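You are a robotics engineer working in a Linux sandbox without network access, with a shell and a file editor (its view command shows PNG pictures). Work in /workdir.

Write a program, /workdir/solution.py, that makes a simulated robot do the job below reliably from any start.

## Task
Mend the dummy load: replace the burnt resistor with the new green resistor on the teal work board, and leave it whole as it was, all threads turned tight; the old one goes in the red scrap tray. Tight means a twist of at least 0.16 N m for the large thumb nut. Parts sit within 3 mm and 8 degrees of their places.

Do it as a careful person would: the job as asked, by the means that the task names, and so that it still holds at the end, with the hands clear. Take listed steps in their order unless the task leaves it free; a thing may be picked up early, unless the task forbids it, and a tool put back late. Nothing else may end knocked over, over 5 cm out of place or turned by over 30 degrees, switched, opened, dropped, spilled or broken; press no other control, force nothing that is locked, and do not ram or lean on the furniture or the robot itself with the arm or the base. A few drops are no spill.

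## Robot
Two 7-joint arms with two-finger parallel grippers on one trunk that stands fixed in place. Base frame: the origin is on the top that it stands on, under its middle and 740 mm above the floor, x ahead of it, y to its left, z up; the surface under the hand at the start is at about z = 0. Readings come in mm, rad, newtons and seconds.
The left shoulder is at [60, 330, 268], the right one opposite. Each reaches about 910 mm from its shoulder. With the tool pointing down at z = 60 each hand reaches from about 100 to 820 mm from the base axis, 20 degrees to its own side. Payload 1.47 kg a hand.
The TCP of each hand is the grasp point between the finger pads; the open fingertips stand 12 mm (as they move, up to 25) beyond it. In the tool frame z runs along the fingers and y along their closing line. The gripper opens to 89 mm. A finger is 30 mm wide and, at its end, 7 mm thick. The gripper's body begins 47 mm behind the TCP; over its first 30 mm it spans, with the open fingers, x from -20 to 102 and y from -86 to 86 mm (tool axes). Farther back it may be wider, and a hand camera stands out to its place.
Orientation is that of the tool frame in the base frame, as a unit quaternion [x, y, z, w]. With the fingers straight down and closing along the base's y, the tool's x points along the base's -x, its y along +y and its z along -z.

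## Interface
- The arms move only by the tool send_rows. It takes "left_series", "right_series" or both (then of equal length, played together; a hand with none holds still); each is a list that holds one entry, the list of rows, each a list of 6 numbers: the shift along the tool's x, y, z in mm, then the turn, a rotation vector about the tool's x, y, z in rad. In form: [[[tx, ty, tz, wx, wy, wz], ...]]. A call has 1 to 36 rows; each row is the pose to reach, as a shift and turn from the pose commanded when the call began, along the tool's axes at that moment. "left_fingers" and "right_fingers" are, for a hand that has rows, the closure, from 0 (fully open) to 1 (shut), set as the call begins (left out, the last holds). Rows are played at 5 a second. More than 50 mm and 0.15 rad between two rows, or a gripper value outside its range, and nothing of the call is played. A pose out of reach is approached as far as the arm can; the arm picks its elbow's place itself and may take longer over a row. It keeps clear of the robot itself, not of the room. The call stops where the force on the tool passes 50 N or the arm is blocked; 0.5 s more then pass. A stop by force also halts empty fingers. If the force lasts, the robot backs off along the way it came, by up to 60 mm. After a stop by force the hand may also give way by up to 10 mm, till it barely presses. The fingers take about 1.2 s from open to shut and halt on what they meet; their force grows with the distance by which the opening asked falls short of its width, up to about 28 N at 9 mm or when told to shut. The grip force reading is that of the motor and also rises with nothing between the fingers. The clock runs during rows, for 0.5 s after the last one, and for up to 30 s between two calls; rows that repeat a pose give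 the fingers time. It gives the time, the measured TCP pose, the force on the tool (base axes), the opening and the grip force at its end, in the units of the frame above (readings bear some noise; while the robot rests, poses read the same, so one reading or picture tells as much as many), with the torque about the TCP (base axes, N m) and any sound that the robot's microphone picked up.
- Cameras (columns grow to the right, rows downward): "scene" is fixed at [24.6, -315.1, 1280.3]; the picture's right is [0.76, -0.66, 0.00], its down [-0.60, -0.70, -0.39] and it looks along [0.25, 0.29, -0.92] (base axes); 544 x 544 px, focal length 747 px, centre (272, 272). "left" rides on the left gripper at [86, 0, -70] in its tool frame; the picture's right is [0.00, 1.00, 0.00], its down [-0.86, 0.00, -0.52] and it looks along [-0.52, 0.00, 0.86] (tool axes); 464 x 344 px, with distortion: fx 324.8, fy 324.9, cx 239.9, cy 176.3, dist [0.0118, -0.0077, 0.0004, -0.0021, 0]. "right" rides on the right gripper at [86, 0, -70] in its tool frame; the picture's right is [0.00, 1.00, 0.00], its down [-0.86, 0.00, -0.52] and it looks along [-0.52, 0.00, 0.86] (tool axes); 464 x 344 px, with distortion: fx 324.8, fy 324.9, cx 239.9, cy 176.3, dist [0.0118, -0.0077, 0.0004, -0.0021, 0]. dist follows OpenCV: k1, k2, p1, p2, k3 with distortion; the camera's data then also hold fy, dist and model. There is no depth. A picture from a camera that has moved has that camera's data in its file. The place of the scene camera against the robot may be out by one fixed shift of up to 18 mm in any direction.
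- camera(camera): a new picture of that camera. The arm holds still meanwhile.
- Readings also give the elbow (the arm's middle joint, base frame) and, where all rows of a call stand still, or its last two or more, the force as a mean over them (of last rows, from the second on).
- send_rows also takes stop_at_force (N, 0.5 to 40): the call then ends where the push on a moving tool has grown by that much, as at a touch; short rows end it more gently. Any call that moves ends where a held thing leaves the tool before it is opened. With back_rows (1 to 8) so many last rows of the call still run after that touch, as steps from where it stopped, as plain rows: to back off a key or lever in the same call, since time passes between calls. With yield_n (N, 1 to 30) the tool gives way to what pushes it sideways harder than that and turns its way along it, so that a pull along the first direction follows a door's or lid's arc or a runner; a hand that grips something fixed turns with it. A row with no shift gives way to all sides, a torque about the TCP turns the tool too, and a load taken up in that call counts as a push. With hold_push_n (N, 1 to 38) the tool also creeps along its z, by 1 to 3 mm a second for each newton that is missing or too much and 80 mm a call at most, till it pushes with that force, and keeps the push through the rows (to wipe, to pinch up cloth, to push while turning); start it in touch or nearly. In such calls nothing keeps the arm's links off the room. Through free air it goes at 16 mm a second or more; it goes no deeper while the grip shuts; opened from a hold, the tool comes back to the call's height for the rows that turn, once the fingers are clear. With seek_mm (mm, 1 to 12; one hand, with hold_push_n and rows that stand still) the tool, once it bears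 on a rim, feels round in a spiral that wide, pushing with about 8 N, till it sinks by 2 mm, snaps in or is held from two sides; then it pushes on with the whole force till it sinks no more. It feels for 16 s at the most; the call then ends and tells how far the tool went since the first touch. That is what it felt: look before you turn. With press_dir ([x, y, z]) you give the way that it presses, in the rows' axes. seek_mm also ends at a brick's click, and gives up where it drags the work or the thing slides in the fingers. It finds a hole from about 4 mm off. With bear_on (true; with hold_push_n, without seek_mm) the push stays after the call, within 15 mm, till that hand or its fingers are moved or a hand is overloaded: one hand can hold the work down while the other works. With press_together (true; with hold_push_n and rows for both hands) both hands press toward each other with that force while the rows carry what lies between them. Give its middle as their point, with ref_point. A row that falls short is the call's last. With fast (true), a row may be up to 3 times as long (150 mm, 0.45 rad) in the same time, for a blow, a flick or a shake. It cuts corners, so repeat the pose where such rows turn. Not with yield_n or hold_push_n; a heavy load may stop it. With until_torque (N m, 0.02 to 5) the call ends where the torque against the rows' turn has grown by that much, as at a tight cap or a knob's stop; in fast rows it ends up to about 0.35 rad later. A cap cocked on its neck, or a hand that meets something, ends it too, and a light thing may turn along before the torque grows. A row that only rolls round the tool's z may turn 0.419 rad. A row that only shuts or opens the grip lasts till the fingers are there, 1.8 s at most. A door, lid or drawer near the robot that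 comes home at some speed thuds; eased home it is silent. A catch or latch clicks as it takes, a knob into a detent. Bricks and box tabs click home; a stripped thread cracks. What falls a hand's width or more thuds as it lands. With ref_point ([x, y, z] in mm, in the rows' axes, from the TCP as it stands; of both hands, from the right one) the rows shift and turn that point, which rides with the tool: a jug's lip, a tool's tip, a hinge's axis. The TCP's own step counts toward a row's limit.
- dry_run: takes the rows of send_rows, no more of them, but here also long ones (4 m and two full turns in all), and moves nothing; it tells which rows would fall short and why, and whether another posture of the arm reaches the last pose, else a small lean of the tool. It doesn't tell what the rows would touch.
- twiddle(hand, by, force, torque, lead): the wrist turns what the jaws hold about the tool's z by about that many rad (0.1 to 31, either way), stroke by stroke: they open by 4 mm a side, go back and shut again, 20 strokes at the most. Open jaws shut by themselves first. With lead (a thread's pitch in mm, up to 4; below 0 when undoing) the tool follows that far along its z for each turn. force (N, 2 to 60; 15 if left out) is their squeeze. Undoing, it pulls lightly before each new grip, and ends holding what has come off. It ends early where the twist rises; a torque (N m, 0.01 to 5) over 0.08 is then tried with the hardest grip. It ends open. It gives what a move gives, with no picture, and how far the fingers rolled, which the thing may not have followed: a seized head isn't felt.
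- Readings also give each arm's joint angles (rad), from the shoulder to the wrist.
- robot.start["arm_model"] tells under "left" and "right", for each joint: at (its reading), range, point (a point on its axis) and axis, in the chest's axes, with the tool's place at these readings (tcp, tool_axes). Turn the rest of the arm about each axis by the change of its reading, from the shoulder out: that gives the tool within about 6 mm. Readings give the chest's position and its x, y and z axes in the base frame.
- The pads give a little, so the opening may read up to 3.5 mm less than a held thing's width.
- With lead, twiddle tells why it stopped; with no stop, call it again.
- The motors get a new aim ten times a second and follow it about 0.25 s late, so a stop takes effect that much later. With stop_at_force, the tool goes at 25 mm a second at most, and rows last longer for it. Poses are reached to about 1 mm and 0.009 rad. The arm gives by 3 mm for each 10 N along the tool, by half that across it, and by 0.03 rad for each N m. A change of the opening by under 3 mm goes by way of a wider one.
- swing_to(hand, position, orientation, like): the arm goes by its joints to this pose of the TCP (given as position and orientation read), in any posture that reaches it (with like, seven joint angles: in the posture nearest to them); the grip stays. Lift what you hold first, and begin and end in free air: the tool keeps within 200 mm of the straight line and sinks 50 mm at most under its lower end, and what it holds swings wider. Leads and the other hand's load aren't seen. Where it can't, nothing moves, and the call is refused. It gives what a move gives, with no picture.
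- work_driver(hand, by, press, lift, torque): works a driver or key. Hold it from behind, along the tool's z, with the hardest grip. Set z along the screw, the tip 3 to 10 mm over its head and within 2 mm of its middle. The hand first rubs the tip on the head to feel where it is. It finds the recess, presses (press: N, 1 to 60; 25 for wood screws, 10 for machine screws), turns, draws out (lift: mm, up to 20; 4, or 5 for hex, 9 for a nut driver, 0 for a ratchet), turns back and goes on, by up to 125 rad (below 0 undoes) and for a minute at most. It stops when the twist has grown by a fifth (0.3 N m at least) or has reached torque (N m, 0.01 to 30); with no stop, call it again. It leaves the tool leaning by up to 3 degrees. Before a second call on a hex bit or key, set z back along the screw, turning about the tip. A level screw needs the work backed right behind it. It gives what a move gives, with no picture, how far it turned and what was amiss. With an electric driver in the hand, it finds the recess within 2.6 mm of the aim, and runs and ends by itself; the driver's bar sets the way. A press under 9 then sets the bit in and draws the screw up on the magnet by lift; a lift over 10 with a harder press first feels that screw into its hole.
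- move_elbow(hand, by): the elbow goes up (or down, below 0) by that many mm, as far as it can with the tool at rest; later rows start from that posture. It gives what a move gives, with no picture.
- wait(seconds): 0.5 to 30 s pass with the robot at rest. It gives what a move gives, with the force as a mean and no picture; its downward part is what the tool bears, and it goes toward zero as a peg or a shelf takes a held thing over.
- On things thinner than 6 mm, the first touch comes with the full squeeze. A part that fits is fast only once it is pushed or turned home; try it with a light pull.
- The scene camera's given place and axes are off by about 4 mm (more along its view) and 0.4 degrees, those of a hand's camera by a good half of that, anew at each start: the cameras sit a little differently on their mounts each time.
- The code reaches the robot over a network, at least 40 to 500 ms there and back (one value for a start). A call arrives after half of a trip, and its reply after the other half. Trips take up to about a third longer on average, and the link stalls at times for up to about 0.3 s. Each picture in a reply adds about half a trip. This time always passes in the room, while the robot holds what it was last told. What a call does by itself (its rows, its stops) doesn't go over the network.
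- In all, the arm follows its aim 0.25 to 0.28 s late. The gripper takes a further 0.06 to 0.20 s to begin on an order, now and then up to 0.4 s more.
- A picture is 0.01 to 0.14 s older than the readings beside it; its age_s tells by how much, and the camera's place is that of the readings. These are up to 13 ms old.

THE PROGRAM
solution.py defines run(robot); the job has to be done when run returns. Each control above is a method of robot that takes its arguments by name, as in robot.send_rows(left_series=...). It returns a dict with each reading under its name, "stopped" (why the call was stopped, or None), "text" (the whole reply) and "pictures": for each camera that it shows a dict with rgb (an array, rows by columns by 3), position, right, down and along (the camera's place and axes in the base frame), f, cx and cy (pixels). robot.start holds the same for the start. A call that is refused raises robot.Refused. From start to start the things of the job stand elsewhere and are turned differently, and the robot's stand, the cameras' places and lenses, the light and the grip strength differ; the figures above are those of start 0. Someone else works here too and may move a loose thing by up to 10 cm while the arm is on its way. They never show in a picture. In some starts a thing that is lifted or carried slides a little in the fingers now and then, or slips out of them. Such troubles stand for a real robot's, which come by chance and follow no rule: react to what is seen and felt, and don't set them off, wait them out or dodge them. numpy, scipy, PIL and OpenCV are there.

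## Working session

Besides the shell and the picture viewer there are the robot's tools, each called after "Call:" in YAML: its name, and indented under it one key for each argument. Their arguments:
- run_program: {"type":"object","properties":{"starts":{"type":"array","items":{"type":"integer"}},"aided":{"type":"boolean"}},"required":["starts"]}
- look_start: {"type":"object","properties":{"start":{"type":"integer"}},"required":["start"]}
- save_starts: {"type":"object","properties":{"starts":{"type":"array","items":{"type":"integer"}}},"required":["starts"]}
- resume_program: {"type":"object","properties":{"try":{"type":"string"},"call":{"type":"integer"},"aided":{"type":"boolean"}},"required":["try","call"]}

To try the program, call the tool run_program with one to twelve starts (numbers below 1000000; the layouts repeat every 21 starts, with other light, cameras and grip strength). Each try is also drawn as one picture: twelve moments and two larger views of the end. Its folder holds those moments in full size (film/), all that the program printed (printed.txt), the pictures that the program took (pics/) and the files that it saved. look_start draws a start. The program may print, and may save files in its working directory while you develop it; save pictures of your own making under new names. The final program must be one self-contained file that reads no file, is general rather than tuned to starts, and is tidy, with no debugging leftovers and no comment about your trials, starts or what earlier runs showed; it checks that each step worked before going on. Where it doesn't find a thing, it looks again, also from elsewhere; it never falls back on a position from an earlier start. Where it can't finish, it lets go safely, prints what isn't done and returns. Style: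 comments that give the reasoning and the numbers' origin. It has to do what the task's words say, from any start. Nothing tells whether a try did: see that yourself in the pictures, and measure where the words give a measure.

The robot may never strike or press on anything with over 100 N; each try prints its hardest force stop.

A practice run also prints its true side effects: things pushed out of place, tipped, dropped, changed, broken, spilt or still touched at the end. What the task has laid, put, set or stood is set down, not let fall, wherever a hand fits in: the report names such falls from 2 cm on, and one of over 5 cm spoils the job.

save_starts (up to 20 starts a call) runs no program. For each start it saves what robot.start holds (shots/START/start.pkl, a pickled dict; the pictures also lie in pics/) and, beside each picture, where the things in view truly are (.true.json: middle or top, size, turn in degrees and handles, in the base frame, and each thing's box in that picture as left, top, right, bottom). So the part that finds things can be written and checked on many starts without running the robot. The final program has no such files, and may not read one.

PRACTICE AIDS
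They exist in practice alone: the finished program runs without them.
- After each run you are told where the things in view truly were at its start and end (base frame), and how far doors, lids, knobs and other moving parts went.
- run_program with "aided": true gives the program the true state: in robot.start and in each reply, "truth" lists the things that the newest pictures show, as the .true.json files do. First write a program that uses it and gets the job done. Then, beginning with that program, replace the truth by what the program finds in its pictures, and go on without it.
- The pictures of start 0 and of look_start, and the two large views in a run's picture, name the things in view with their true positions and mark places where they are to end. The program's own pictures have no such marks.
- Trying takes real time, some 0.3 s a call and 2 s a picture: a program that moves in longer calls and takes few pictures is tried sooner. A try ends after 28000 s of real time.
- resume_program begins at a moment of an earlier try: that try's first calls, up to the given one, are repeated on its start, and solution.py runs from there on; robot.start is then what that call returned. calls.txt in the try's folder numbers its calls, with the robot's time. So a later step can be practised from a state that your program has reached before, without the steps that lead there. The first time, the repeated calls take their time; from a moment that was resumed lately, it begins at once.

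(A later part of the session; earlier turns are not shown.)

Call:
run_program:
  starts: [2,3,4,5,6,7,8,9,10,11,12,13]
  aided: true

```text
start 2: the program ran to its end; ended at 133 s after 33 calls; force stops 0; side effects: none; picture: runs/007_start2/film.png
truly, at the start (base frame, mm): green resistor middle [271.0, 153.0, 41.0], turned -107.0 degrees; vented cover middle [364.0, 136.0, 68.0], turned -90.0 degrees; large thumb nut middle [364.0, 179.0, 110.0], turned -90.0 degrees; large thumb nut middle [364.0, 93.0, 110.0], turned -90.0 degrees; red scrap tray top [397.0, -49.0, 13.0], turned 99.0 degrees; orange t-shirt middle [278.0, 598.0, 51.0], its own corners (two of the hem, then the upper outer ends) [[279.0, 684.0, 1.0], [250.0, 646.0, 2.0], [187.0, 520.0, 1.0], [208.0, 664.0, 1.0]], the middle of its top edge [241.0, 544.0, 77.0], 11% lying open; red scrap tray middle [397.0, -49.0, 22.0], turned -81.0 degrees; dummy load leaflet middle [652.0, 113.0, 133.0], turned -90.0 degrees; folded blue t-shirt middle [583.0, 587.0, 29.0], turned -89.0 degrees; dummy load base middle [364.0, 128.0, 64.0], turned -90.0 degrees; folded blue t-shirt middle [588.0, 593.0, 10.0], turned -91.0 degrees; teal work board middle [374.0, 136.0, 12.0], turned -90.0 degrees
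truly, at the end (base frame, mm): green resistor middle [271.0, 153.0, 41.0], turned -107.0 degrees; vented cover middle [364.0, 136.0, 68.0], turned -90.0 degrees; large thumb nut middle [364.0, 179.0, 110.0], turned -126.0 degrees; large thumb nut middle [364.0, 93.0, 110.0], turned -90.0 degrees; red scrap tray top [397.0, -49.0, 13.0], turned 99.0 degrees; dummy load base middle [364.0, 128.0, 64.0], turned -90.0 degrees; teal work board middle [374.0, 136.0, 12.0], turned -90.0 degrees; red scrap tray middle [397.0, -49.0, 22.0], turned -81.0 degrees; dummy load leaflet middle [652.0, 113.0, 133.0], turned -90.0 degrees; orange t-shirt middle [278.0, 598.0, 51.0], its own corners (two of the hem, then the upper outer ends) [[279.0, 684.0, 1.0], [250.0, 646.0, 2.0], [187.0, 520.0, 1.0], [208.0, 664.0, 1.0]], the middle of its top edge [241.0, 544.0, 77.0], 11% lying open
@@ 0.2 -107.0 -90.0 [364.0, 128.0, 64.0] the twist at the wrist rose to the torque asked for 0.559 2 []
@@ 0.3 -115.0 -90.0 [364.0, 128.0, 64.0] the twist at the wrist rose to the torque asked for 0.035 2 []
@@ 0.4 -120.0 -90.0 [364.0, 128.0, 64.0] the twist at the wrist rose to the torque asked for 0.017 2 []
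@@ 0.55 -123.0 -90.0 [364.0, 128.0, 64.0] None 3.997 3 []
@@ 0.8 -126.0 -90.0 [364.0, 128.0, 64.0] it turns too hard, or the strokes slip, at about 0.55 N m 2.723 4 []
@@ wall 190.8466935157776

start 3: the program ran to its end; ended at 119 s after 33 calls; force stops 0; side effects: none; picture: runs/007_start3/film.png
truly, at the start (base frame, mm): green resistor middle [404.0, 270.0, 41.0], turned -74.0 degrees; vented cover middle [364.0, 136.0, 68.0], turned -90.0 degrees; large thumb nut middle [364.0, 179.0, 110.0], turned -90.0 degrees; large thumb nut middle [364.0, 93.0, 110.0], turned -90.0 degrees; red scrap tray top [401.0, -61.0, 13.0], turned -33.0 degrees; red scrap tray middle [401.0, -61.0, 22.0], turned 147.0 degrees; dummy load leaflet middle [654.0, 118.0, 133.0], turned -92.0 degrees; dummy load base middle [364.0, 128.0, 64.0], turned -90.0 degrees; teal work board middle [374.0, 136.0, 12.0], turned -90.0 degrees; orange t-shirt middle [278.0, 598.0, 51.0], its own corners (two of the hem, then the upper outer ends) [[279.0, 684.0, 1.0], [250.0, 646.0, 2.0], [187.0, 520.0, 1.0], [208.0, 664.0, 1.0]], the middle of its top edge [241.0, 544.0, 77.0], 11% lying open; folded blue t-shirt middle [583.0, 587.0, 29.0], turned -89.0 degrees; green t-shirt middle [328.0, -318.0, 42.0], its own corners (two of the hem, then the upper outer ends) [[292.0, -197.0, 2.0], [195.0, -351.0, 11.0], [265.0, -376.0, 11.0], [342.0, -265.0, 1.0]], the middle of its top edge [277.0, -423.0, 8.0], 12% lying open; folded blue t-shirt middle [588.0, 593.0, 10.0], turned -91.0 degrees
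truly, at the end (base frame, mm): green resistor middle [404.0, 270.0, 41.0], turned -75.0 degrees; vented cover middle [364.0, 136.0, 68.0], turned -90.0 degrees; large thumb nut middle [364.0, 179.0, 110.0], turned -123.0 degrees; large thumb nut middle [364.0, 93.0, 110.0], turned -90.0 degrees; red scrap tray top [401.0, -61.0, 13.0], turned -33.0 degrees; dummy load base middle [364.0, 128.0, 64.0], turned -90.0 degrees; teal work board middle [374.0, 136.0, 12.0], turned -90.0 degrees; red scrap tray middle [401.0, -61.0, 22.0], turned 147.0 degrees; dummy load leaflet middle [654.0, 118.0, 133.0], turned -92.0 degrees
@@ 0.2 -103.0 -90.0 [364.0, 128.0, 64.0] the twist at the wrist rose to the torque asked for 0.541 2 []
@@ 0.3 -114.0 -90.0 [364.0, 128.0, 64.0] the twist at the wrist rose to the torque asked for 0.017 2 []
@@ 0.4 -120.0 -90.0 [364.0, 128.0, 64.0] the twist at the wrist rose to the torque asked for 0.017 2 []
@@ 0.55 -122.0 -90.0 [364.0, 128.0, 64.0] None 3.997 3 []
@@ 0.8 -123.0 -90.0 [364.0, 128.0, 64.0] None 3.997 3 []
@@ wall 161.4645700454712

start 4: the program ran to its end; ended at 121 s after 33 calls; force stops 0; side effects: none; picture: runs/007_start4/film.png
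truly, at the start (base frame, mm): green resistor middle [263.0, 20.0, 41.0], turned 32.0 degrees; vented cover middle [364.0, 36.0, 68.0], turned -90.0 degrees; large thumb nut middle [364.0, 79.0, 110.0], turned -90.0 degrees; large thumb nut middle [364.0, -7.0, 110.0], turned -90.0 degrees; red scrap tray top [219.0, -124.0, 13.0], turned -1.0 degrees; dummy load base middle [364.0, 28.0, 64.0], turned -90.0 degrees; red scrap tray middle [219.0, -124.0, 22.0], turned 179.0 degrees; teal work board middle [374.0, 36.0, 12.0], turned -90.0 degrees; dummy load leaflet middle [655.0, 46.0, 133.0], turned -89.0 degrees; green t-shirt middle [329.0, -418.0, 42.0], its own corners (two of the hem, then the upper outer ends) [[293.0, -297.0, 2.0], [195.0, -451.0, 11.0], [265.0, -476.0, 11.0], [343.0, -364.0, 1.0]], the middle of its top edge [277.0, -523.0, 8.0], 12% lying open; orange t-shirt middle [278.0, 498.0, 51.0], its own corners (two of the hem, then the upper outer ends) [[279.0, 584.0, 1.0], [250.0, 546.0, 2.0], [187.0, 420.0, 1.0], [207.0, 564.0, 1.0]], the middle of its top edge [241.0, 444.0, 77.0], 11% lying open; folded blue t-shirt middle [582.0, 487.0, 29.0], turned -89.0 degrees
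truly, at the end (base frame, mm): green resistor middle [263.0, 20.0, 41.0], turned 32.0 degrees; vented cover middle [364.0, 36.0, 68.0], turned -90.0 degrees; large thumb nut middle [364.0, 79.0, 110.0], turned -124.0 degrees; large thumb nut middle [364.0, -7.0, 110.0], turned -90.0 degrees; red scrap tray top [219.0, -124.0, 13.0], turned -1.0 degrees; dummy load base middle [364.0, 28.0, 64.0], turned -90.0 degrees; teal work board middle [374.0, 36.0, 12.0], turned -90.0 degrees; red scrap tray middle [219.0, -124.0, 22.0], turned 179.0 degrees; dummy load leaflet middle [655.0, 46.0, 133.0], turned -89.0 degrees; orange t-shirt middle [278.0, 498.0, 51.0], its own corners (two of the hem, then the upper outer ends) [[279.0, 584.0, 1.0], [250.0, 546.0, 2.0], [187.0, 420.0, 1.0], [207.0, 564.0, 1.0]], the middle of its top edge [241.0, 444.0, 77.0], 11% lying open
@@ 0.2 -104.0 -90.0 [364.0, 28.0, 64.0] the twist at the wrist rose to the torque asked for 0.436 2 []
@@ 0.3 -113.0 -90.0 [364.0, 28.0, 64.0] the twist at the wrist rose to the torque asked for 0.017 2 []
@@ 0.4 -120.0 -90.0 [364.0, 28.0, 64.0] the twist at the wrist rose to the torque asked for 0.017 2 []
@@ 0.55 -123.0 -90.0 [364.0, 28.0, 64.0] None 3.997 3 []
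@@ 0.8 -124.0 -90.0 [364.0, 28.0, 64.0] None 3.997 3 []
@@ wall 182.39410376548767

start 5: the program ran to its end; ended at 121 s after 33 calls; force stops 0; side effects: none; picture: runs/007_start5/film.png
truly, at the start (base frame, mm): green resistor middle [236.0, -196.0, 41.0], turned 123.0 degrees; vented cover middle [364.0, 36.0, 68.0], turned -90.0 degrees; large thumb nut middle [364.0, 79.0, 110.0], turned -90.0 degrees; large thumb nut middle [364.0, -7.0, 110.0], turned -90.0 degrees; red scrap tray top [241.0, 8.0, 13.0], turned -161.0 degrees; dummy load base middle [364.0, 28.0, 64.0], turned -90.0 degrees; teal work board middle [374.0, 36.0, 12.0], turned -90.0 degrees; red scrap tray middle [241.0, 8.0, 22.0], turned 19.0 degrees; dummy load leaflet middle [654.0, 77.0, 133.0], turned -88.0 degrees; orange t-shirt middle [278.0, 498.0, 51.0], its own corners (two of the hem, then the upper outer ends) [[279.0, 584.0, 1.0], [250.0, 546.0, 2.0], [187.0, 420.0, 1.0], [207.0, 564.0, 1.0]], the middle of its top edge [241.0, 444.0, 77.0], 11% lying open; green t-shirt middle [329.0, -418.0, 42.0], its own corners (two of the hem, then the upper outer ends) [[293.0, -297.0, 2.0], [195.0, -451.0, 11.0], [265.0, -476.0, 11.0], [343.0, -364.0, 1.0]], the middle of its top edge [277.0, -523.0, 8.0], 12% lying open
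truly, at the end (base frame, mm): green resistor middle [236.0, -196.0, 41.0], turned 123.0 degrees; vented cover middle [364.0, 36.0, 68.0], turned -90.0 degrees; large thumb nut middle [364.0, 79.0, 110.0], turned -124.0 degrees; large thumb nut middle [364.0, -7.0, 110.0], turned -90.0 degrees; red scrap tray top [241.0, 8.0, 13.0], turned -161.0 degrees; dummy load base middle [364.0, 28.0, 64.0], turned -90.0 degrees; teal work board middle [374.0, 36.0, 12.0], turned -90.0 degrees; red scrap tray middle [241.0, 8.0, 22.0], turned 19.0 degrees; dummy load leaflet middle [654.0, 77.0, 133.0], turned -88.0 degrees
@@ 0.2 -107.0 -90.0 [364.0, 28.0, 64.0] the twist at the wrist rose to the torque asked for 0.908 2 []
@@ 0.3 -114.0 -90.0 [364.0, 28.0, 64.0] the twist at the wrist rose to the torque asked for 0.017 2 []
@@ 0.4 -119.0 -90.0 [364.0, 28.0, 64.0] the twist at the wrist rose to the torque asked for 0.017 2 []
@@ 0.55 -122.0 -90.0 [364.0, 28.0, 64.0] None 3.997 3 []
@@ 0.8 -124.0 -90.0 [364.0, 28.0, 64.0] None 3.997 3 []
@@ wall 168.48811388015747

start 6: the program ran to its end; ended at 121 s after 33 calls; force stops 0; side effects: none; picture: runs/007_start6/film.png
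truly, at the start (base frame, mm): green resistor middle [328.0, -224.0, 41.0], turned -135.0 degrees; vented cover middle [364.0, 36.0, 68.0], turned -90.0 degrees; large thumb nut middle [364.0, 79.0, 110.0], turned -90.0 degrees; large thumb nut middle [364.0, -7.0, 110.0], turned -90.0 degrees; red scrap tray top [439.0, -169.0, 13.0], turned 90.0 degrees; dummy load base middle [364.0, 28.0, 64.0], turned -90.0 degrees; teal work board middle [374.0, 36.0, 12.0], turned -90.0 degrees; dummy load leaflet middle [663.0, 51.0, 133.0], turned -90.0 degrees; red scrap tray middle [439.0, -169.0, 22.0], turned -90.0 degrees; green t-shirt middle [328.0, -418.0, 42.0], its own corners (two of the hem, then the upper outer ends) [[292.0, -297.0, 2.0], [195.0, -451.0, 11.0], [265.0, -476.0, 11.0], [342.0, -365.0, 1.0]], the middle of its top edge [277.0, -523.0, 8.0], 12% lying open
truly, at the end (base frame, mm): green resistor middle [328.0, -224.0, 41.0], turned -135.0 degrees; vented cover middle [364.0, 36.0, 68.0], turned -90.0 degrees; large thumb nut middle [364.0, 79.0, 110.0], turned -124.0 degrees; large thumb nut middle [364.0, -7.0, 110.0], turned -90.0 degrees; red scrap tray top [439.0, -169.0, 13.0], turned 90.0 degrees; dummy load base middle [364.0, 28.0, 64.0], turned -90.0 degrees; teal work board middle [374.0, 36.0, 12.0], turned -90.0 degrees; dummy load leaflet middle [663.0, 51.0, 133.0], turned -90.0 degrees; red scrap tray middle [439.0, -169.0, 22.0], turned -90.0 degrees; orange t-shirt middle [278.0, 498.0, 51.0], its own corners (two of the hem, then the upper outer ends) [[279.0, 584.0, 1.0], [250.0, 546.0, 2.0], [187.0, 420.0, 1.0], [208.0, 564.0, 1.0]], the middle of its top edge [241.0, 444.0, 77.0], 11% lying open
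@@ 0.2 -104.0 -90.0 [364.0, 28.0, 64.0] the twist at the wrist rose to the torque asked for 0.541 2 []
@@ 0.3 -113.0 -90.0 [364.0, 28.0, 64.0] the twist at the wrist rose to the torque asked for 0.017 2 []
@@ 0.4 -121.0 -90.0 [364.0, 28.0, 64.0] the twist at the wrist rose to the torque asked for 0.017 2 []
@@ 0.55 -122.0 -90.0 [364.0, 28.0, 64.0] None 3.997 3 []
@@ 0.8 -124.0 -90.0 [364.0, 28.0, 64.0] None 3.997 3 []
@@ wall 174.57334637641907

start 7: the program ran to its end; ended at 121 s after 33 calls; force stops 0; side effects: none; picture: runs/007_start7/film.png
truly, at the start (base frame, mm): green resistor middle [447.0, -40.0, 41.0], turned -38.0 degrees; vented cover middle [364.0, -14.0, 68.0], turned -90.0 degrees; large thumb nut middle [364.0, 29.0, 110.0], turned -90.0 degrees; large thumb nut middle [364.0, -57.0, 110.0], turned -90.0 degrees; red scrap tray top [217.0, -215.0, 13.0], turned -120.0 degrees; red scrap tray middle [217.0, -215.0, 22.0], turned 60.0 degrees; dummy load base middle [364.0, -22.0, 64.0], turned -90.0 degrees; dummy load leaflet middle [662.0, -4.0, 133.0], turned -91.0 degrees; teal work board middle [374.0, -14.0, 12.0], turned -90.0 degrees; green t-shirt middle [329.0, -468.0, 42.0], its own corners (two of the hem, then the upper outer ends) [[293.0, -347.0, 2.0], [195.0, -501.0, 11.0], [265.0, -526.0, 11.0], [343.0, -414.0, 1.0]], the middle of its top edge [277.0, -573.0, 8.0], 12% lying open
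truly, at the end (base frame, mm): green resistor middle [447.0, -40.0, 41.0], turned -38.0 degrees; vented cover middle [364.0, -14.0, 68.0], turned -90.0 degrees; large thumb nut middle [364.0, 29.0, 110.0], turned -125.0 degrees; large thumb nut middle [364.0, -57.0, 110.0], turned -90.0 degrees; red scrap tray top [217.0, -215.0, 13.0], turned -120.0 degrees; dummy load base middle [364.0, -22.0, 64.0], turned -90.0 degrees; teal work board middle [374.0, -14.0, 12.0], turned -90.0 degrees; dummy load leaflet middle [662.0, -4.0, 133.0], turned -91.0 degrees; red scrap tray middle [217.0, -215.0, 22.0], turned 60.0 degrees
@@ 0.2 -106.0 -90.0 [364.0, -22.0, 64.0] the twist at the wrist rose to the torque asked for 0.559 2 []
@@ 0.3 -114.0 -90.0 [364.0, -22.0, 64.0] the twist at the wrist rose to the torque asked for 0.017 2 []
@@ 0.4 -120.0 -90.0 [364.0, -22.0, 64.0] the twist at the wrist rose to the torque asked for 0.017 2 []
@@ 0.55 -123.0 -90.0 [364.0, -22.0, 64.0] None 3.997 3 []
@@ 0.8 -125.0 -90.0 [364.0, -22.0, 64.0] None 3.997 3 []
@@ wall 180.86150670051575

start 8: the program ran to its end; ended at 126 s after 33 calls; force stops 0; side effects: none; picture: runs/007_start8/film.png
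truly, at the start (base frame, mm): green resistor middle [275.0, 130.0, 41.0], turned 28.0 degrees; vented cover middle [364.0, 36.0, 68.0], turned -90.0 degrees; large thumb nut middle [364.0, 79.0, 110.0], turned -90.0 degrees; large thumb nut middle [364.0, -7.0, 110.0], turned -90.0 degrees; red scrap tray top [221.0, -134.0, 13.0], turned 38.0 degrees; dummy load leaflet middle [651.0, 7.0, 133.0], turned -90.0 degrees; dummy load base middle [364.0, 28.0, 64.0], turned -90.0 degrees; teal work board middle [374.0, 36.0, 12.0], turned -90.0 degrees; red scrap tray middle [221.0, -134.0, 22.0], turned -142.0 degrees; green t-shirt middle [329.0, -418.0, 42.0], its own corners (two of the hem, then the upper outer ends) [[293.0, -297.0, 2.0], [195.0, -451.0, 11.0], [265.0, -476.0, 11.0], [343.0, -364.0, 1.0]], the middle of its top edge [277.0, -523.0, 8.0], 12% lying open; orange t-shirt middle [278.0, 498.0, 51.0], its own corners (two of the hem, then the upper outer ends) [[279.0, 584.0, 1.0], [250.0, 546.0, 2.0], [187.0, 420.0, 1.0], [207.0, 564.0, 1.0]], the middle of its top edge [241.0, 444.0, 77.0], 11% lying open; folded blue t-shirt middle [582.0, 487.0, 29.0], turned -89.0 degrees; folded blue t-shirt middle [588.0, 494.0, 10.0], turned -91.0 degrees
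truly, at the end (base frame, mm): green resistor middle [275.0, 130.0, 41.0], turned 28.0 degrees; vented cover middle [364.0, 36.0, 68.0], turned -90.0 degrees; large thumb nut middle [364.0, 79.0, 110.0], turned -124.0 degrees; large thumb nut middle [364.0, -7.0, 110.0], turned -90.0 degrees; red scrap tray top [221.0, -134.0, 13.0], turned 38.0 degrees; dummy load base middle [364.0, 28.0, 64.0], turned -90.0 degrees; teal work board middle [374.0, 36.0, 12.0], turned -90.0 degrees; dummy load leaflet middle [651.0, 7.0, 133.0], turned -90.0 degrees; red scrap tray middle [221.0, -134.0, 22.0], turned -142.0 degrees; orange t-shirt middle [278.0, 498.0, 51.0], its own corners (two of the hem, then the upper outer ends) [[279.0, 584.0, 1.0], [250.0, 546.0, 2.0], [187.0, 420.0, 1.0], [207.0, 564.0, 1.0]], the middle of its top edge [241.0, 444.0, 77.0], 11% lying open
@@ 0.2 -107.0 -90.0 [364.0, 28.0, 64.0] the twist at the wrist rose to the torque asked for 0.733 2 []
@@ 0.3 -113.0 -90.0 [364.0, 28.0, 64.0] the twist at the wrist rose to the torque asked for 0.017 2 []
@@ 0.4 -120.0 -90.0 [364.0, 28.0, 64.0] the twist at the wrist rose to the torque asked for 0.017 2 []
@@ 0.55 -123.0 -90.0 [364.0, 28.0, 64.0] None 3.997 3 []
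@@ 0.8 -124.0 -90.0 [364.0, 28.0, 64.0] None 3.997 3 []
@@ wall 175.18227076530457

start 9: the program ran to its end; ended at 132 s after 33 calls; force stops 0; side effects: none; picture: runs/007_start9/film.png
truly, at the start (base frame, mm): green resistor middle [433.0, 95.0, 41.0], turned -176.0 degrees; vented cover middle [364.0, 36.0, 68.0], turned -90.0 degrees; large thumb nut middle [364.0, 79.0, 110.0], turned -90.0 degrees; large thumb nut middle [364.0, -7.0, 110.0], turned -90.0 degrees; red scrap tray top [229.0, -161.0, 13.0], turned 101.0 degrees; red scrap tray middle [229.0, -161.0, 22.0], turned -79.0 degrees; dummy load base middle [364.0, 28.0, 64.0], turned -90.0 degrees; teal work board middle [374.0, 36.0, 12.0], turned -90.0 degrees; green t-shirt middle [329.0, -418.0, 42.0], its own corners (two of the hem, then the upper outer ends) [[293.0, -297.0, 2.0], [195.0, -451.0, 11.0], [265.0, -476.0, 11.0], [343.0, -364.0, 1.0]], the middle of its top edge [277.0, -523.0, 8.0], 12% lying open; dummy load leaflet middle [666.0, 57.0, 133.0], turned -89.0 degrees
truly, at the end (base frame, mm): green resistor middle [433.0, 95.0, 41.0], turned -176.0 degrees; vented cover middle [364.0, 36.0, 68.0], turned -90.0 degrees; large thumb nut middle [364.0, 79.0, 110.0], turned -125.0 degrees; large thumb nut middle [364.0, -7.0, 110.0], turned -90.0 degrees; red scrap tray top [229.0, -161.0, 13.0], turned 101.0 degrees; dummy load base middle [364.0, 28.0, 64.0], turned -90.0 degrees; teal work board middle [374.0, 36.0, 12.0], turned -90.0 degrees; dummy load leaflet middle [666.0, 57.0, 133.0], turned -89.0 degrees; red scrap tray middle [229.0, -161.0, 22.0], turned -79.0 degrees
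@@ 0.2 -104.0 -90.0 [364.0, 28.0, 64.0] the twist at the wrist rose to the torque asked for 0.559 2 []
@@ 0.3 -115.0 -90.0 [364.0, 28.0, 64.0] the twist at the wrist rose to the torque asked for 0.035 2 []
@@ 0.4 -120.0 -90.0 [364.0, 28.0, 64.0] the twist at the wrist rose to the torque asked for 0.017 2 []
@@ 0.55 -123.0 -90.0 [364.0, 28.0, 64.0] None 3.997 3 []
@@ 0.8 -125.0 -90.0 [364.0, 28.0, 64.0] None 3.997 5 []
@@ wall 184.47694778442383

start 10: the program ran to its end; ended at 126 s after 33 calls; force stops 0; side effects: none; picture: runs/007_start10/film.png
truly, at the start (base frame, mm): green resistor middle [224.0, 97.0, 41.0], turned 153.0 degrees; vented cover middle [314.0, 36.0, 68.0], turned -90.0 degrees; large thumb nut middle [314.0, 79.0, 110.0], turned -90.0 degrees; large thumb nut middle [314.0, -7.0, 110.0], turned -90.0 degrees; red scrap tray top [223.0, -205.0, 13.0], turned 166.0 degrees; red scrap tray middle [223.0, -205.0, 22.0], turned -14.0 degrees; dummy load base middle [314.0, 28.0, 64.0], turned -90.0 degrees; dummy load leaflet middle [608.0, 31.0, 133.0], turned -92.0 degrees; teal work board middle [324.0, 36.0, 12.0], turned -90.0 degrees; green t-shirt middle [279.0, -418.0, 42.0], its own corners (two of the hem, then the upper outer ends) [[243.0, -297.0, 2.0], [145.0, -451.0, 11.0], [215.0, -476.0, 11.0], [293.0, -364.0, 1.0]], the middle of its top edge [227.0, -523.0, 8.0], 12% lying open; folded blue t-shirt middle [532.0, 487.0, 29.0], turned -89.0 degrees; orange t-shirt middle [228.0, 498.0, 51.0], its own corners (two of the hem, then the upper outer ends) [[229.0, 584.0, 1.0], [200.0, 546.0, 2.0], [137.0, 420.0, 1.0], [157.0, 564.0, 1.0]], the middle of its top edge [191.0, 444.0, 77.0], 11% lying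 open; folded blue t-shirt middle [538.0, 494.0, 10.0], turned -91.0 degrees
truly, at the end (base frame, mm): green resistor middle [224.0, 97.0, 41.0], turned 153.0 degrees; vented cover middle [314.0, 36.0, 68.0], turned -90.0 degrees; large thumb nut middle [314.0, 79.0, 110.0], turned -125.0 degrees; large thumb nut middle [314.0, -7.0, 110.0], turned -90.0 degrees; red scrap tray top [223.0, -205.0, 13.0], turned 166.0 degrees; dummy load base middle [314.0, 28.0, 64.0], turned -90.0 degrees; teal work board middle [324.0, 36.0, 12.0], turned -90.0 degrees; dummy load leaflet middle [608.0, 31.0, 133.0], turned -92.0 degrees; red scrap tray middle [223.0, -205.0, 22.0], turned -14.0 degrees; orange t-shirt middle [228.0, 498.0, 51.0], its own corners (two of the hem, then the upper outer ends) [[229.0, 584.0, 1.0], [200.0, 546.0, 2.0], [137.0, 420.0, 1.0], [157.0, 564.0, 1.0]], the middle of its top edge [191.0, 444.0, 77.0], 11% lying open
@@ 0.2 -110.0 -90.0 [314.0, 28.0, 64.0] the twist at the wrist rose to the torque asked for 0.559 2 []
@@ 0.3 -117.0 -90.0 [314.0, 28.0, 64.0] the twist at the wrist rose to the torque asked for 1.03 2 []
@@ 0.4 -121.0 -90.0 [314.0, 28.0, 64.0] the twist at the wrist rose to the torque asked for 0.017 2 []
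@@ 0.55 -123.0 -90.0 [314.0, 28.0, 64.0] None 3.997 3 []
@@ 0.8 -125.0 -90.0 [314.0, 28.0, 64.0] None 3.997 3 []
@@ wall 177.75043177604675

start 11: the program ran to its end; ended at 129 s after 33 calls; force stops 0; side effects: none; picture: runs/007_start11/film.png
truly, at the start (base frame, mm): green resistor middle [351.0, 163.0, 41.0], turned 104.0 degrees; vented cover middle [314.0, 36.0, 68.0], turned -90.0 degrees; large thumb nut middle [314.0, 79.0, 110.0], turned -90.0 degrees; large thumb nut middle [314.0, -7.0, 110.0], turned -90.0 degrees; red scrap tray top [326.0, -180.0, 13.0], turned -157.0 degrees; red scrap tray middle [326.0, -180.0, 22.0], turned 23.0 degrees; dummy load base middle [314.0, 28.0, 64.0], turned -90.0 degrees; teal work board middle [324.0, 36.0, 12.0], turned -90.0 degrees; dummy load leaflet middle [612.0, 74.0, 133.0], turned -90.0 degrees; green t-shirt middle [279.0, -418.0, 42.0], its own corners (two of the hem, then the upper outer ends) [[243.0, -297.0, 2.0], [145.0, -451.0, 11.0], [215.0, -476.0, 11.0], [293.0, -364.0, 1.0]], the middle of its top edge [227.0, -523.0, 8.0], 12% lying open
truly, at the end (base frame, mm): green resistor middle [351.0, 163.0, 41.0], turned 104.0 degrees; vented cover middle [314.0, 36.0, 68.0], turned -90.0 degrees; large thumb nut middle [314.0, 79.0, 110.0], turned -125.0 degrees; large thumb nut middle [314.0, -7.0, 110.0], turned -90.0 degrees; red scrap tray top [326.0, -180.0, 13.0], turned -157.0 degrees; dummy load base middle [314.0, 28.0, 64.0], turned -90.0 degrees; teal work board middle [324.0, 36.0, 12.0], turned -90.0 degrees; dummy load leaflet middle [612.0, 74.0, 133.0], turned -90.0 degrees; red scrap tray middle [326.0, -180.0, 22.0], turned 23.0 degrees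; orange t-shirt middle [228.0, 498.0, 51.0], its own corners (two of the hem, then the upper outer ends) [[229.0, 584.0, 1.0], [200.0, 546.0, 2.0], [137.0, 420.0, 1.0], [157.0, 564.0, 1.0]], the middle of its top edge [191.0, 444.0, 77.0], 11% lying open
@@ 0.2 -110.0 -90.0 [314.0, 28.0, 64.0] the twist at the wrist rose to the torque asked for 0.541 2 []
@@ 0.3 -112.0 -90.0 [314.0, 28.0, 64.0] the twist at the wrist rose to the torque asked for 0.017 2 []
@@ 0.4 -120.0 -90.0 [314.0, 28.0, 64.0] the twist at the wrist rose to the torque asked for 1.03 2 []
@@ 0.55 -124.0 -90.0 [314.0, 28.0, 64.0] None 3.997 3 []
@@ 0.8 -125.0 -90.0 [314.0, 28.0, 64.0] None 3.997 3 []
@@ wall 175.52964091300964

start 12: the program ran to its end; ended at 127 s after 33 calls; force stops 0; side effects: none; picture: runs/007_start12/film.png
truly, at the start (base frame, mm): green resistor middle [445.0, 147.0, 41.0], turned 67.0 degrees; vented cover middle [364.0, 136.0, 68.0], turned -90.0 degrees; large thumb nut middle [364.0, 179.0, 110.0], turned -90.0 degrees; large thumb nut middle [364.0, 93.0, 110.0], turned -90.0 degrees; red scrap tray top [439.0, -69.0, 13.0], turned 90.0 degrees; red scrap tray middle [439.0, -69.0, 22.0], turned -90.0 degrees; dummy load base middle [364.0, 128.0, 64.0], turned -90.0 degrees; teal work board middle [374.0, 136.0, 12.0], turned -90.0 degrees; green t-shirt middle [328.0, -318.0, 42.0], its own corners (two of the hem, then the upper outer ends) [[292.0, -197.0, 2.0], [195.0, -351.0, 11.0], [265.0, -376.0, 11.0], [342.0, -265.0, 1.0]], the middle of its top edge [277.0, -423.0, 8.0], 12% lying open; orange t-shirt middle [278.0, 598.0, 51.0], its own corners (two of the hem, then the upper outer ends) [[279.0, 684.0, 1.0], [250.0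, 646.0, 2.0], [187.0, 520.0, 1.0], [208.0, 664.0, 1.0]], the middle of its top edge [241.0, 544.0, 77.0], 11% lying open; dummy load leaflet middle [650.0, 157.0, 133.0], turned -89.0 degrees
truly, at the end (base frame, mm): green resistor middle [445.0, 147.0, 41.0], turned 67.0 degrees; vented cover middle [364.0, 136.0, 68.0], turned -90.0 degrees; large thumb nut middle [364.0, 179.0, 110.0], turned -125.0 degrees; large thumb nut middle [364.0, 93.0, 110.0], turned -90.0 degrees; red scrap tray top [439.0, -69.0, 13.0], turned 90.0 degrees; dummy load base middle [364.0, 128.0, 64.0], turned -90.0 degrees; teal work board middle [374.0, 136.0, 12.0], turned -90.0 degrees; dummy load leaflet middle [650.0, 157.0, 133.0], turned -89.0 degrees; red scrap tray middle [439.0, -69.0, 22.0], turned -90.0 degrees
@@ 0.2 -106.0 -90.0 [364.0, 128.0, 64.0] the twist at the wrist rose to the torque asked for 0.559 2 []
@@ 0.3 -116.0 -90.0 [364.0, 128.0, 64.0] the twist at the wrist rose to the torque asked for 0.035 2 []
@@ 0.4 -120.0 -90.0 [364.0, 128.0, 64.0] the twist at the wrist rose to the torque asked for 0.017 2 []
@@ 0.55 -124.0 -90.0 [364.0, 128.0, 64.0] the twist at the wrist rose to the torque asked for 2.723 4 []
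@@ 0.8 -125.0 -90.0 [364.0, 128.0, 64.0] None 3.997 3 []
@@ wall 189.42758893966675

start 13: the program ran to its end; ended at 139 s after 33 calls; force stops 0; side effects: none; picture: runs/007_start13/film.png
truly, at the start (base frame, mm): green resistor middle [272.0, 107.0, 41.0], turned 67.0 degrees; vented cover middle [364.0, 86.0, 68.0], turned -90.0 degrees; large thumb nut middle [364.0, 129.0, 110.0], turned -90.0 degrees; large thumb nut middle [364.0, 43.0, 110.0], turned -90.0 degrees; red scrap tray top [439.0, -119.0, 13.0], turned 90.0 degrees; red scrap tray middle [439.0, -119.0, 22.0], turned -90.0 degrees; dummy load base middle [364.0, 78.0, 64.0], turned -90.0 degrees; teal work board middle [374.0, 86.0, 12.0], turned -90.0 degrees; green t-shirt middle [329.0, -368.0, 42.0], its own corners (two of the hem, then the upper outer ends) [[293.0, -247.0, 2.0], [195.0, -401.0, 11.0], [265.0, -426.0, 11.0], [343.0, -314.0, 1.0]], the middle of its top edge [277.0, -473.0, 8.0], 12% lying open; dummy load leaflet middle [652.0, 49.0, 133.0], turned -90.0 degrees; orange t-shirt middle [278.0, 548.0, 51.0], its own corners (two of the hem, then the upper outer ends) [[279.0, 634.0, 1.0], [250.0, 596.0, 2.0], [187.0, 470.0, 1.0], [207.0, 614.0, 1.0]], the middle of its top edge [241.0, 494.0, 77.0], 11% lying open
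truly, at the end (base frame, mm): green resistor middle [272.0, 107.0, 41.0], turned 67.0 degrees; vented cover middle [364.0, 86.0, 68.0], turned -90.0 degrees; large thumb nut middle [364.0, 129.0, 110.0], turned -123.0 degrees; large thumb nut middle [364.0, 43.0, 110.0], turned -90.0 degrees; red scrap tray top [439.0, -119.0, 13.0], turned 90.0 degrees; dummy load base middle [364.0, 78.0, 64.0], turned -90.0 degrees; teal work board middle [374.0, 86.0, 12.0], turned -90.0 degrees; dummy load leaflet middle [652.0, 49.0, 133.0], turned -90.0 degrees; red scrap tray middle [439.0, -119.0, 22.0], turned -90.0 degrees; orange t-shirt middle [278.0, 548.0, 51.0], its own corners (two of the hem, then the upper outer ends) [[279.0, 634.0, 1.0], [250.0, 596.0, 2.0], [187.0, 470.0, 1.0], [207.0, 614.0, 1.0]], the middle of its top edge [241.0, 494.0, 77.0], 11% lying open
@@ 0.2 -106.0 -90.0 [364.0, 78.0, 64.0] the twist at the wrist rose to the torque asked for 0.541 2 []
@@ 0.3 -112.0 -90.0 [364.0, 78.0, 64.0] the twist at the wrist rose to the torque asked for 0.017 2 []
@@ 0.4 -120.0 -90.0 [364.0, 78.0, 64.0] the twist at the wrist rose to the torque asked for 0.017 2 []
@@ 0.55 -122.0 -90.0 [364.0, 78.0, 64.0] None 3.997 3 []
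@@ 0.8 -123.0 -90.0 [364.0, 78.0, 64.0] None 3.997 4 []
@@ wall 211.1355550289154
```

```bash
cd /workdir; ls; ls tmp runs; cat tmp/lib2.py; cat tmp/mont.py
```

```text
pics
runs
shots
solution.py
start0
tmp
runs:
002_start0
003_start0
004_start0
005_start0
006_start0
006_start1
006_start2
007_start10
007_start11
007_start12
007_start13
007_start2
007_start3
007_start4
007_start5
007_start6
007_start7
007_start8
007_start9

tmp:
bp.py
fk.py
lib0.py
lib1.py
lib2.py
m.png
mont.py
park.py
pl.sh
sc0.png
sc12.png
sc18.png
sc6.png
summ.py
import numpy as np, cv2, pickle, time
from scipy.spatial.transform import Rotation as Rot
np.set_printoptions(precision=2,suppress=True,linewidth=200)
DOWN=np.diag([-1.,1,-1])
CAM=np.array([86.,0,-70]); CAMT=np.arctan2(0.5171,0.8559)
def Rz(a): return Rot.from_rotvec([0,0,a]).as_matrix()
def Ry(a): return Rot.from_rotvec([0,a,0]).as_matrix()
def frame(yaw,pitch=0.): return Rz(yaw)@DOWN@Ry(pitch)
rad=np.radians
T0=time.time()
def fk(m,q,chest):
    R=np.eye(3); t=np.zeros(3)
    for a,p,q0,qi in zip(m['axis'],m['point'],m['at'],q):
        a=np.array(a);p=np.array(p)
        Ri=Rot.from_rotvec(a/np.linalg.norm(a)*(qi-q0)).as_matrix()
        t=R@(p-Ri@p)+t; R=R@Ri
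    return R@np.array(m['tcp'])+t+chest, R@np.array(m['tool_axes']).T
class Bot:
    def __init__(s,robot):
        s.r=robot; s.last=robot.start; s.p,R=s.pose(); s.yaw=np.arctan2(-R[1,0],-R[0,0])%(2*np.pi); s.pitch=0.; s.pics=[]; s.truth=robot.start.get('truth'); s.watch=None
        s.log=open('log.txt','w')
    def pose(s):
        return np.array(s.last['left_position']),Rot.from_quat(s.last['left_orientation']).as_matrix()
    def do(s,name,**k):
        r=getattr(s.r,name)(**k)
        if 'left_position' in r: s.last=r
        if r.get('truth'): s.truth=r['truth']
        s.name=name; s.k=k
        return r
    def note(s):
        p,R=s.pose(); r=s.last
        extra=[l for l in r['text'].split('\n') if not l.startswith(('right','chest','left_','time_s','left joints','stops so'))]
        w=''
        if s.watch:
            c=[t for t in s.truth if t['name']==s.watch and 'centre' in t]
            if c:
                t=min(c,key=lambda t:np.linalg.norm(np.array(t['centre'])-p-R[:,2]*25))
                w='HELD %s tilt %s at %s'%((R.T@(np.array(t['centre'])-p)).round(1),t['tilt'],t['centre'])
        print('%.0f t%.1f'%(time.time()-T0,r['time_s']),s.name,{a:(round(b,2) if isinstance(b,float) else b) for a,b in s.k.items() if 'series' not in a and a not in('position','orientation','like')},'p',p,'err',p-s.p,(Rot.from_matrix(R@frame(s.yaw,s.pitch).T).as_rotvec()*1000).round(),'yaw %.0f'%np.degrees(s.yaw),'F',r['left_wrist_force'],'T',r['left_wrist_torque'],'w',r['left_width'],r['left_gripper_force'],'q',np.array(r['left_joint angles']),w,extra,file=s.log,flush=True)
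    def park(s):
        q=[0.8,0.1,-0.75,0.9,0,1.7,-2.5]
        p,R=fk(s.r.start['arm_model']['right'],q,np.array(s.r.start['chest position']))
        s.do('swing_to',hand='right',position=p.tolist(),orientation=Rot.from_matrix(R).as_quat().tolist(),like=q); s.note()
    def swing(s,p,yaw,pitch=0.):
        az=np.arctan2(330-p[1],p[0]-60)
        s.do('swing_to',hand='left',position=list(map(float,p)),orientation=Rot.from_matrix(frame(yaw,pitch)).as_quat().tolist(),like=[float(az),-0.3,0,2.2,0,1.3,float(yaw-np.pi+az)])
        s.p=np.array(p,float); s.yaw=yaw; s.pitch=pitch; s.note()
    def go(s,p=None,yaw=None,pitch=None,step=45,fing=None,hold=1,turn=None,**k):
        a=np.r_[s.p,s.yaw,s.pitch]
        e=np.r_[s.p if p is None else p,s.yaw if yaw is None else yaw,s.pitch if pitch is None else pitch].astype(float)
        d=e-a; R0=frame(s.yaw,s.pitch)
        pure=np.linalg.norm(d[:2])<1e-6 and abs(d[2])<1 and d[4]==0 and s.pitch==0
        n=int(max(1,np.ceil(np.linalg.norm(d[:3])/step),np.ceil(np.hypot(d[3],d[4])/(turn or (0.4 if pure else 0.14)))))
        if n>33 or (not pure and abs(d[3])>3):
            m=a+d/2; r=s.go(m[:3],m[3],m[4],step,fing,0,turn,**k)
            return r if r['stopped'] else s.go(e[:3],e[3],e[4],step,None,hold,turn,**k)
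        fr=[(i+1)/n for i in range(n)]
        if hold and np.linalg.norm(d[:3])/n>15: fr.insert(-1,1-0.25/n)
        fr+=[1]*hold
        rows=[]
        for f in fr:
            x=a+d*f
            w=[0,0,-d[3]*f] if pure else Rot.from_matrix(R0.T@frame(x[3],x[4])).as_rotvec()
            rows.append([float(v) for v in np.r_[R0.T@(x[:3]-a[:3]),w]])
        if fing is not None: k['left_fingers']=fing
        r=s.do('send_rows',left_series=[rows],**k)
        if r['stopped']:
            pm,Rm=s.pose()
            if "row's line" in r['stopped']:
                f=np.clip((pm-a[:3])@d[:3]/(d[:3]@d[:3]),0,1); e=a+d*f
            else:
                y=np.arctan2(Rm[1,1],Rm[0,1])-np.pi/2; q7=r['left_joint angles'][6]; guess=q7+np.pi-np.arctan2(330-pm[1],pm[0]-60)
                e=np.r_[pm,guess+(y-guess+np.pi)%(2*np.pi)-np.pi,s.pitch]
        s.p,s.yaw,s.pitch=e[:3],e[3],e[4]; s.note()
        return r
    def resync(s):
        pm,Rm=s.pose(); y=np.arctan2(Rm[1,1],Rm[0,1])-np.pi/2; guess=s.last['left_joint angles'][6]+np.pi-np.arctan2(330-pm[1],pm[0]-60)
        s.p=pm; s.yaw=guess+(y-guess+np.pi)%(2*np.pi)-np.pi; s.note()
    def grip(s,f): return s.go(fing=f,hold=0)
    def pic(s,tag,c='left'):
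        r=s.r.camera(camera=c); 
        if r.get('truth'): s.truth=r['truth']
        p=dict(r['pictures'][c]); p['rgb']=cv2.imencode('.png',p['rgb'])[1]
        s.pics.append(dict(tag=tag,pic=p,truth=r.get('truth'),read={k:v for k,v in s.last.items() if k.startswith('left') or k=='time_s'}))
        print('PIC',len(s.pics)-1,tag,file=s.log,flush=True)
        return r
    def above(s,c,dist,yaw):
        R=frame(yaw,CAMT); s.go(np.array(c,float)+[0,0,dist]-R@CAM,yaw,CAMT)
    def save(s): pickle.dump(s.pics,open('pics.pkl','wb'))
    def things(s,name): return [t for t in s.truth if t['name']==name and 'centre' in t]
    def near(s,name,p): return min(s.things(name),key=lambda t:np.linalg.norm(np.array(t['centre'])[:2]-np.array(p)[:2]))
def clos(w): return float(np.clip((89-w)/89,0,1))
import sys
from PIL import Image, ImageDraw
out=sys.argv[1]; cols=int(sys.argv[2]); sc=float(sys.argv[3]); fs=sys.argv[4:]
ims=[Image.open(f).convert('RGB') for f in fs]
ims=[i.resize((int(i.width*sc),int(i.height*sc)),Image.LANCZOS) for i in ims]
w=max(i.width for i in ims); h=max(i.height for i in ims)
W=Image.new('RGB',(w*cols,h*((len(ims)+cols-1)//cols)))
for j,(im,f) in enumerate(zip(ims,fs)):
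    ImageDraw.Draw(im).text((3,3),'/'.join(f.split('/')[-3:]).replace('/pics','').replace('.png',''),fill=(255,255,0))
    W.paste(im,((j%cols)*w,(j//cols)*h))
W.save(out)
```

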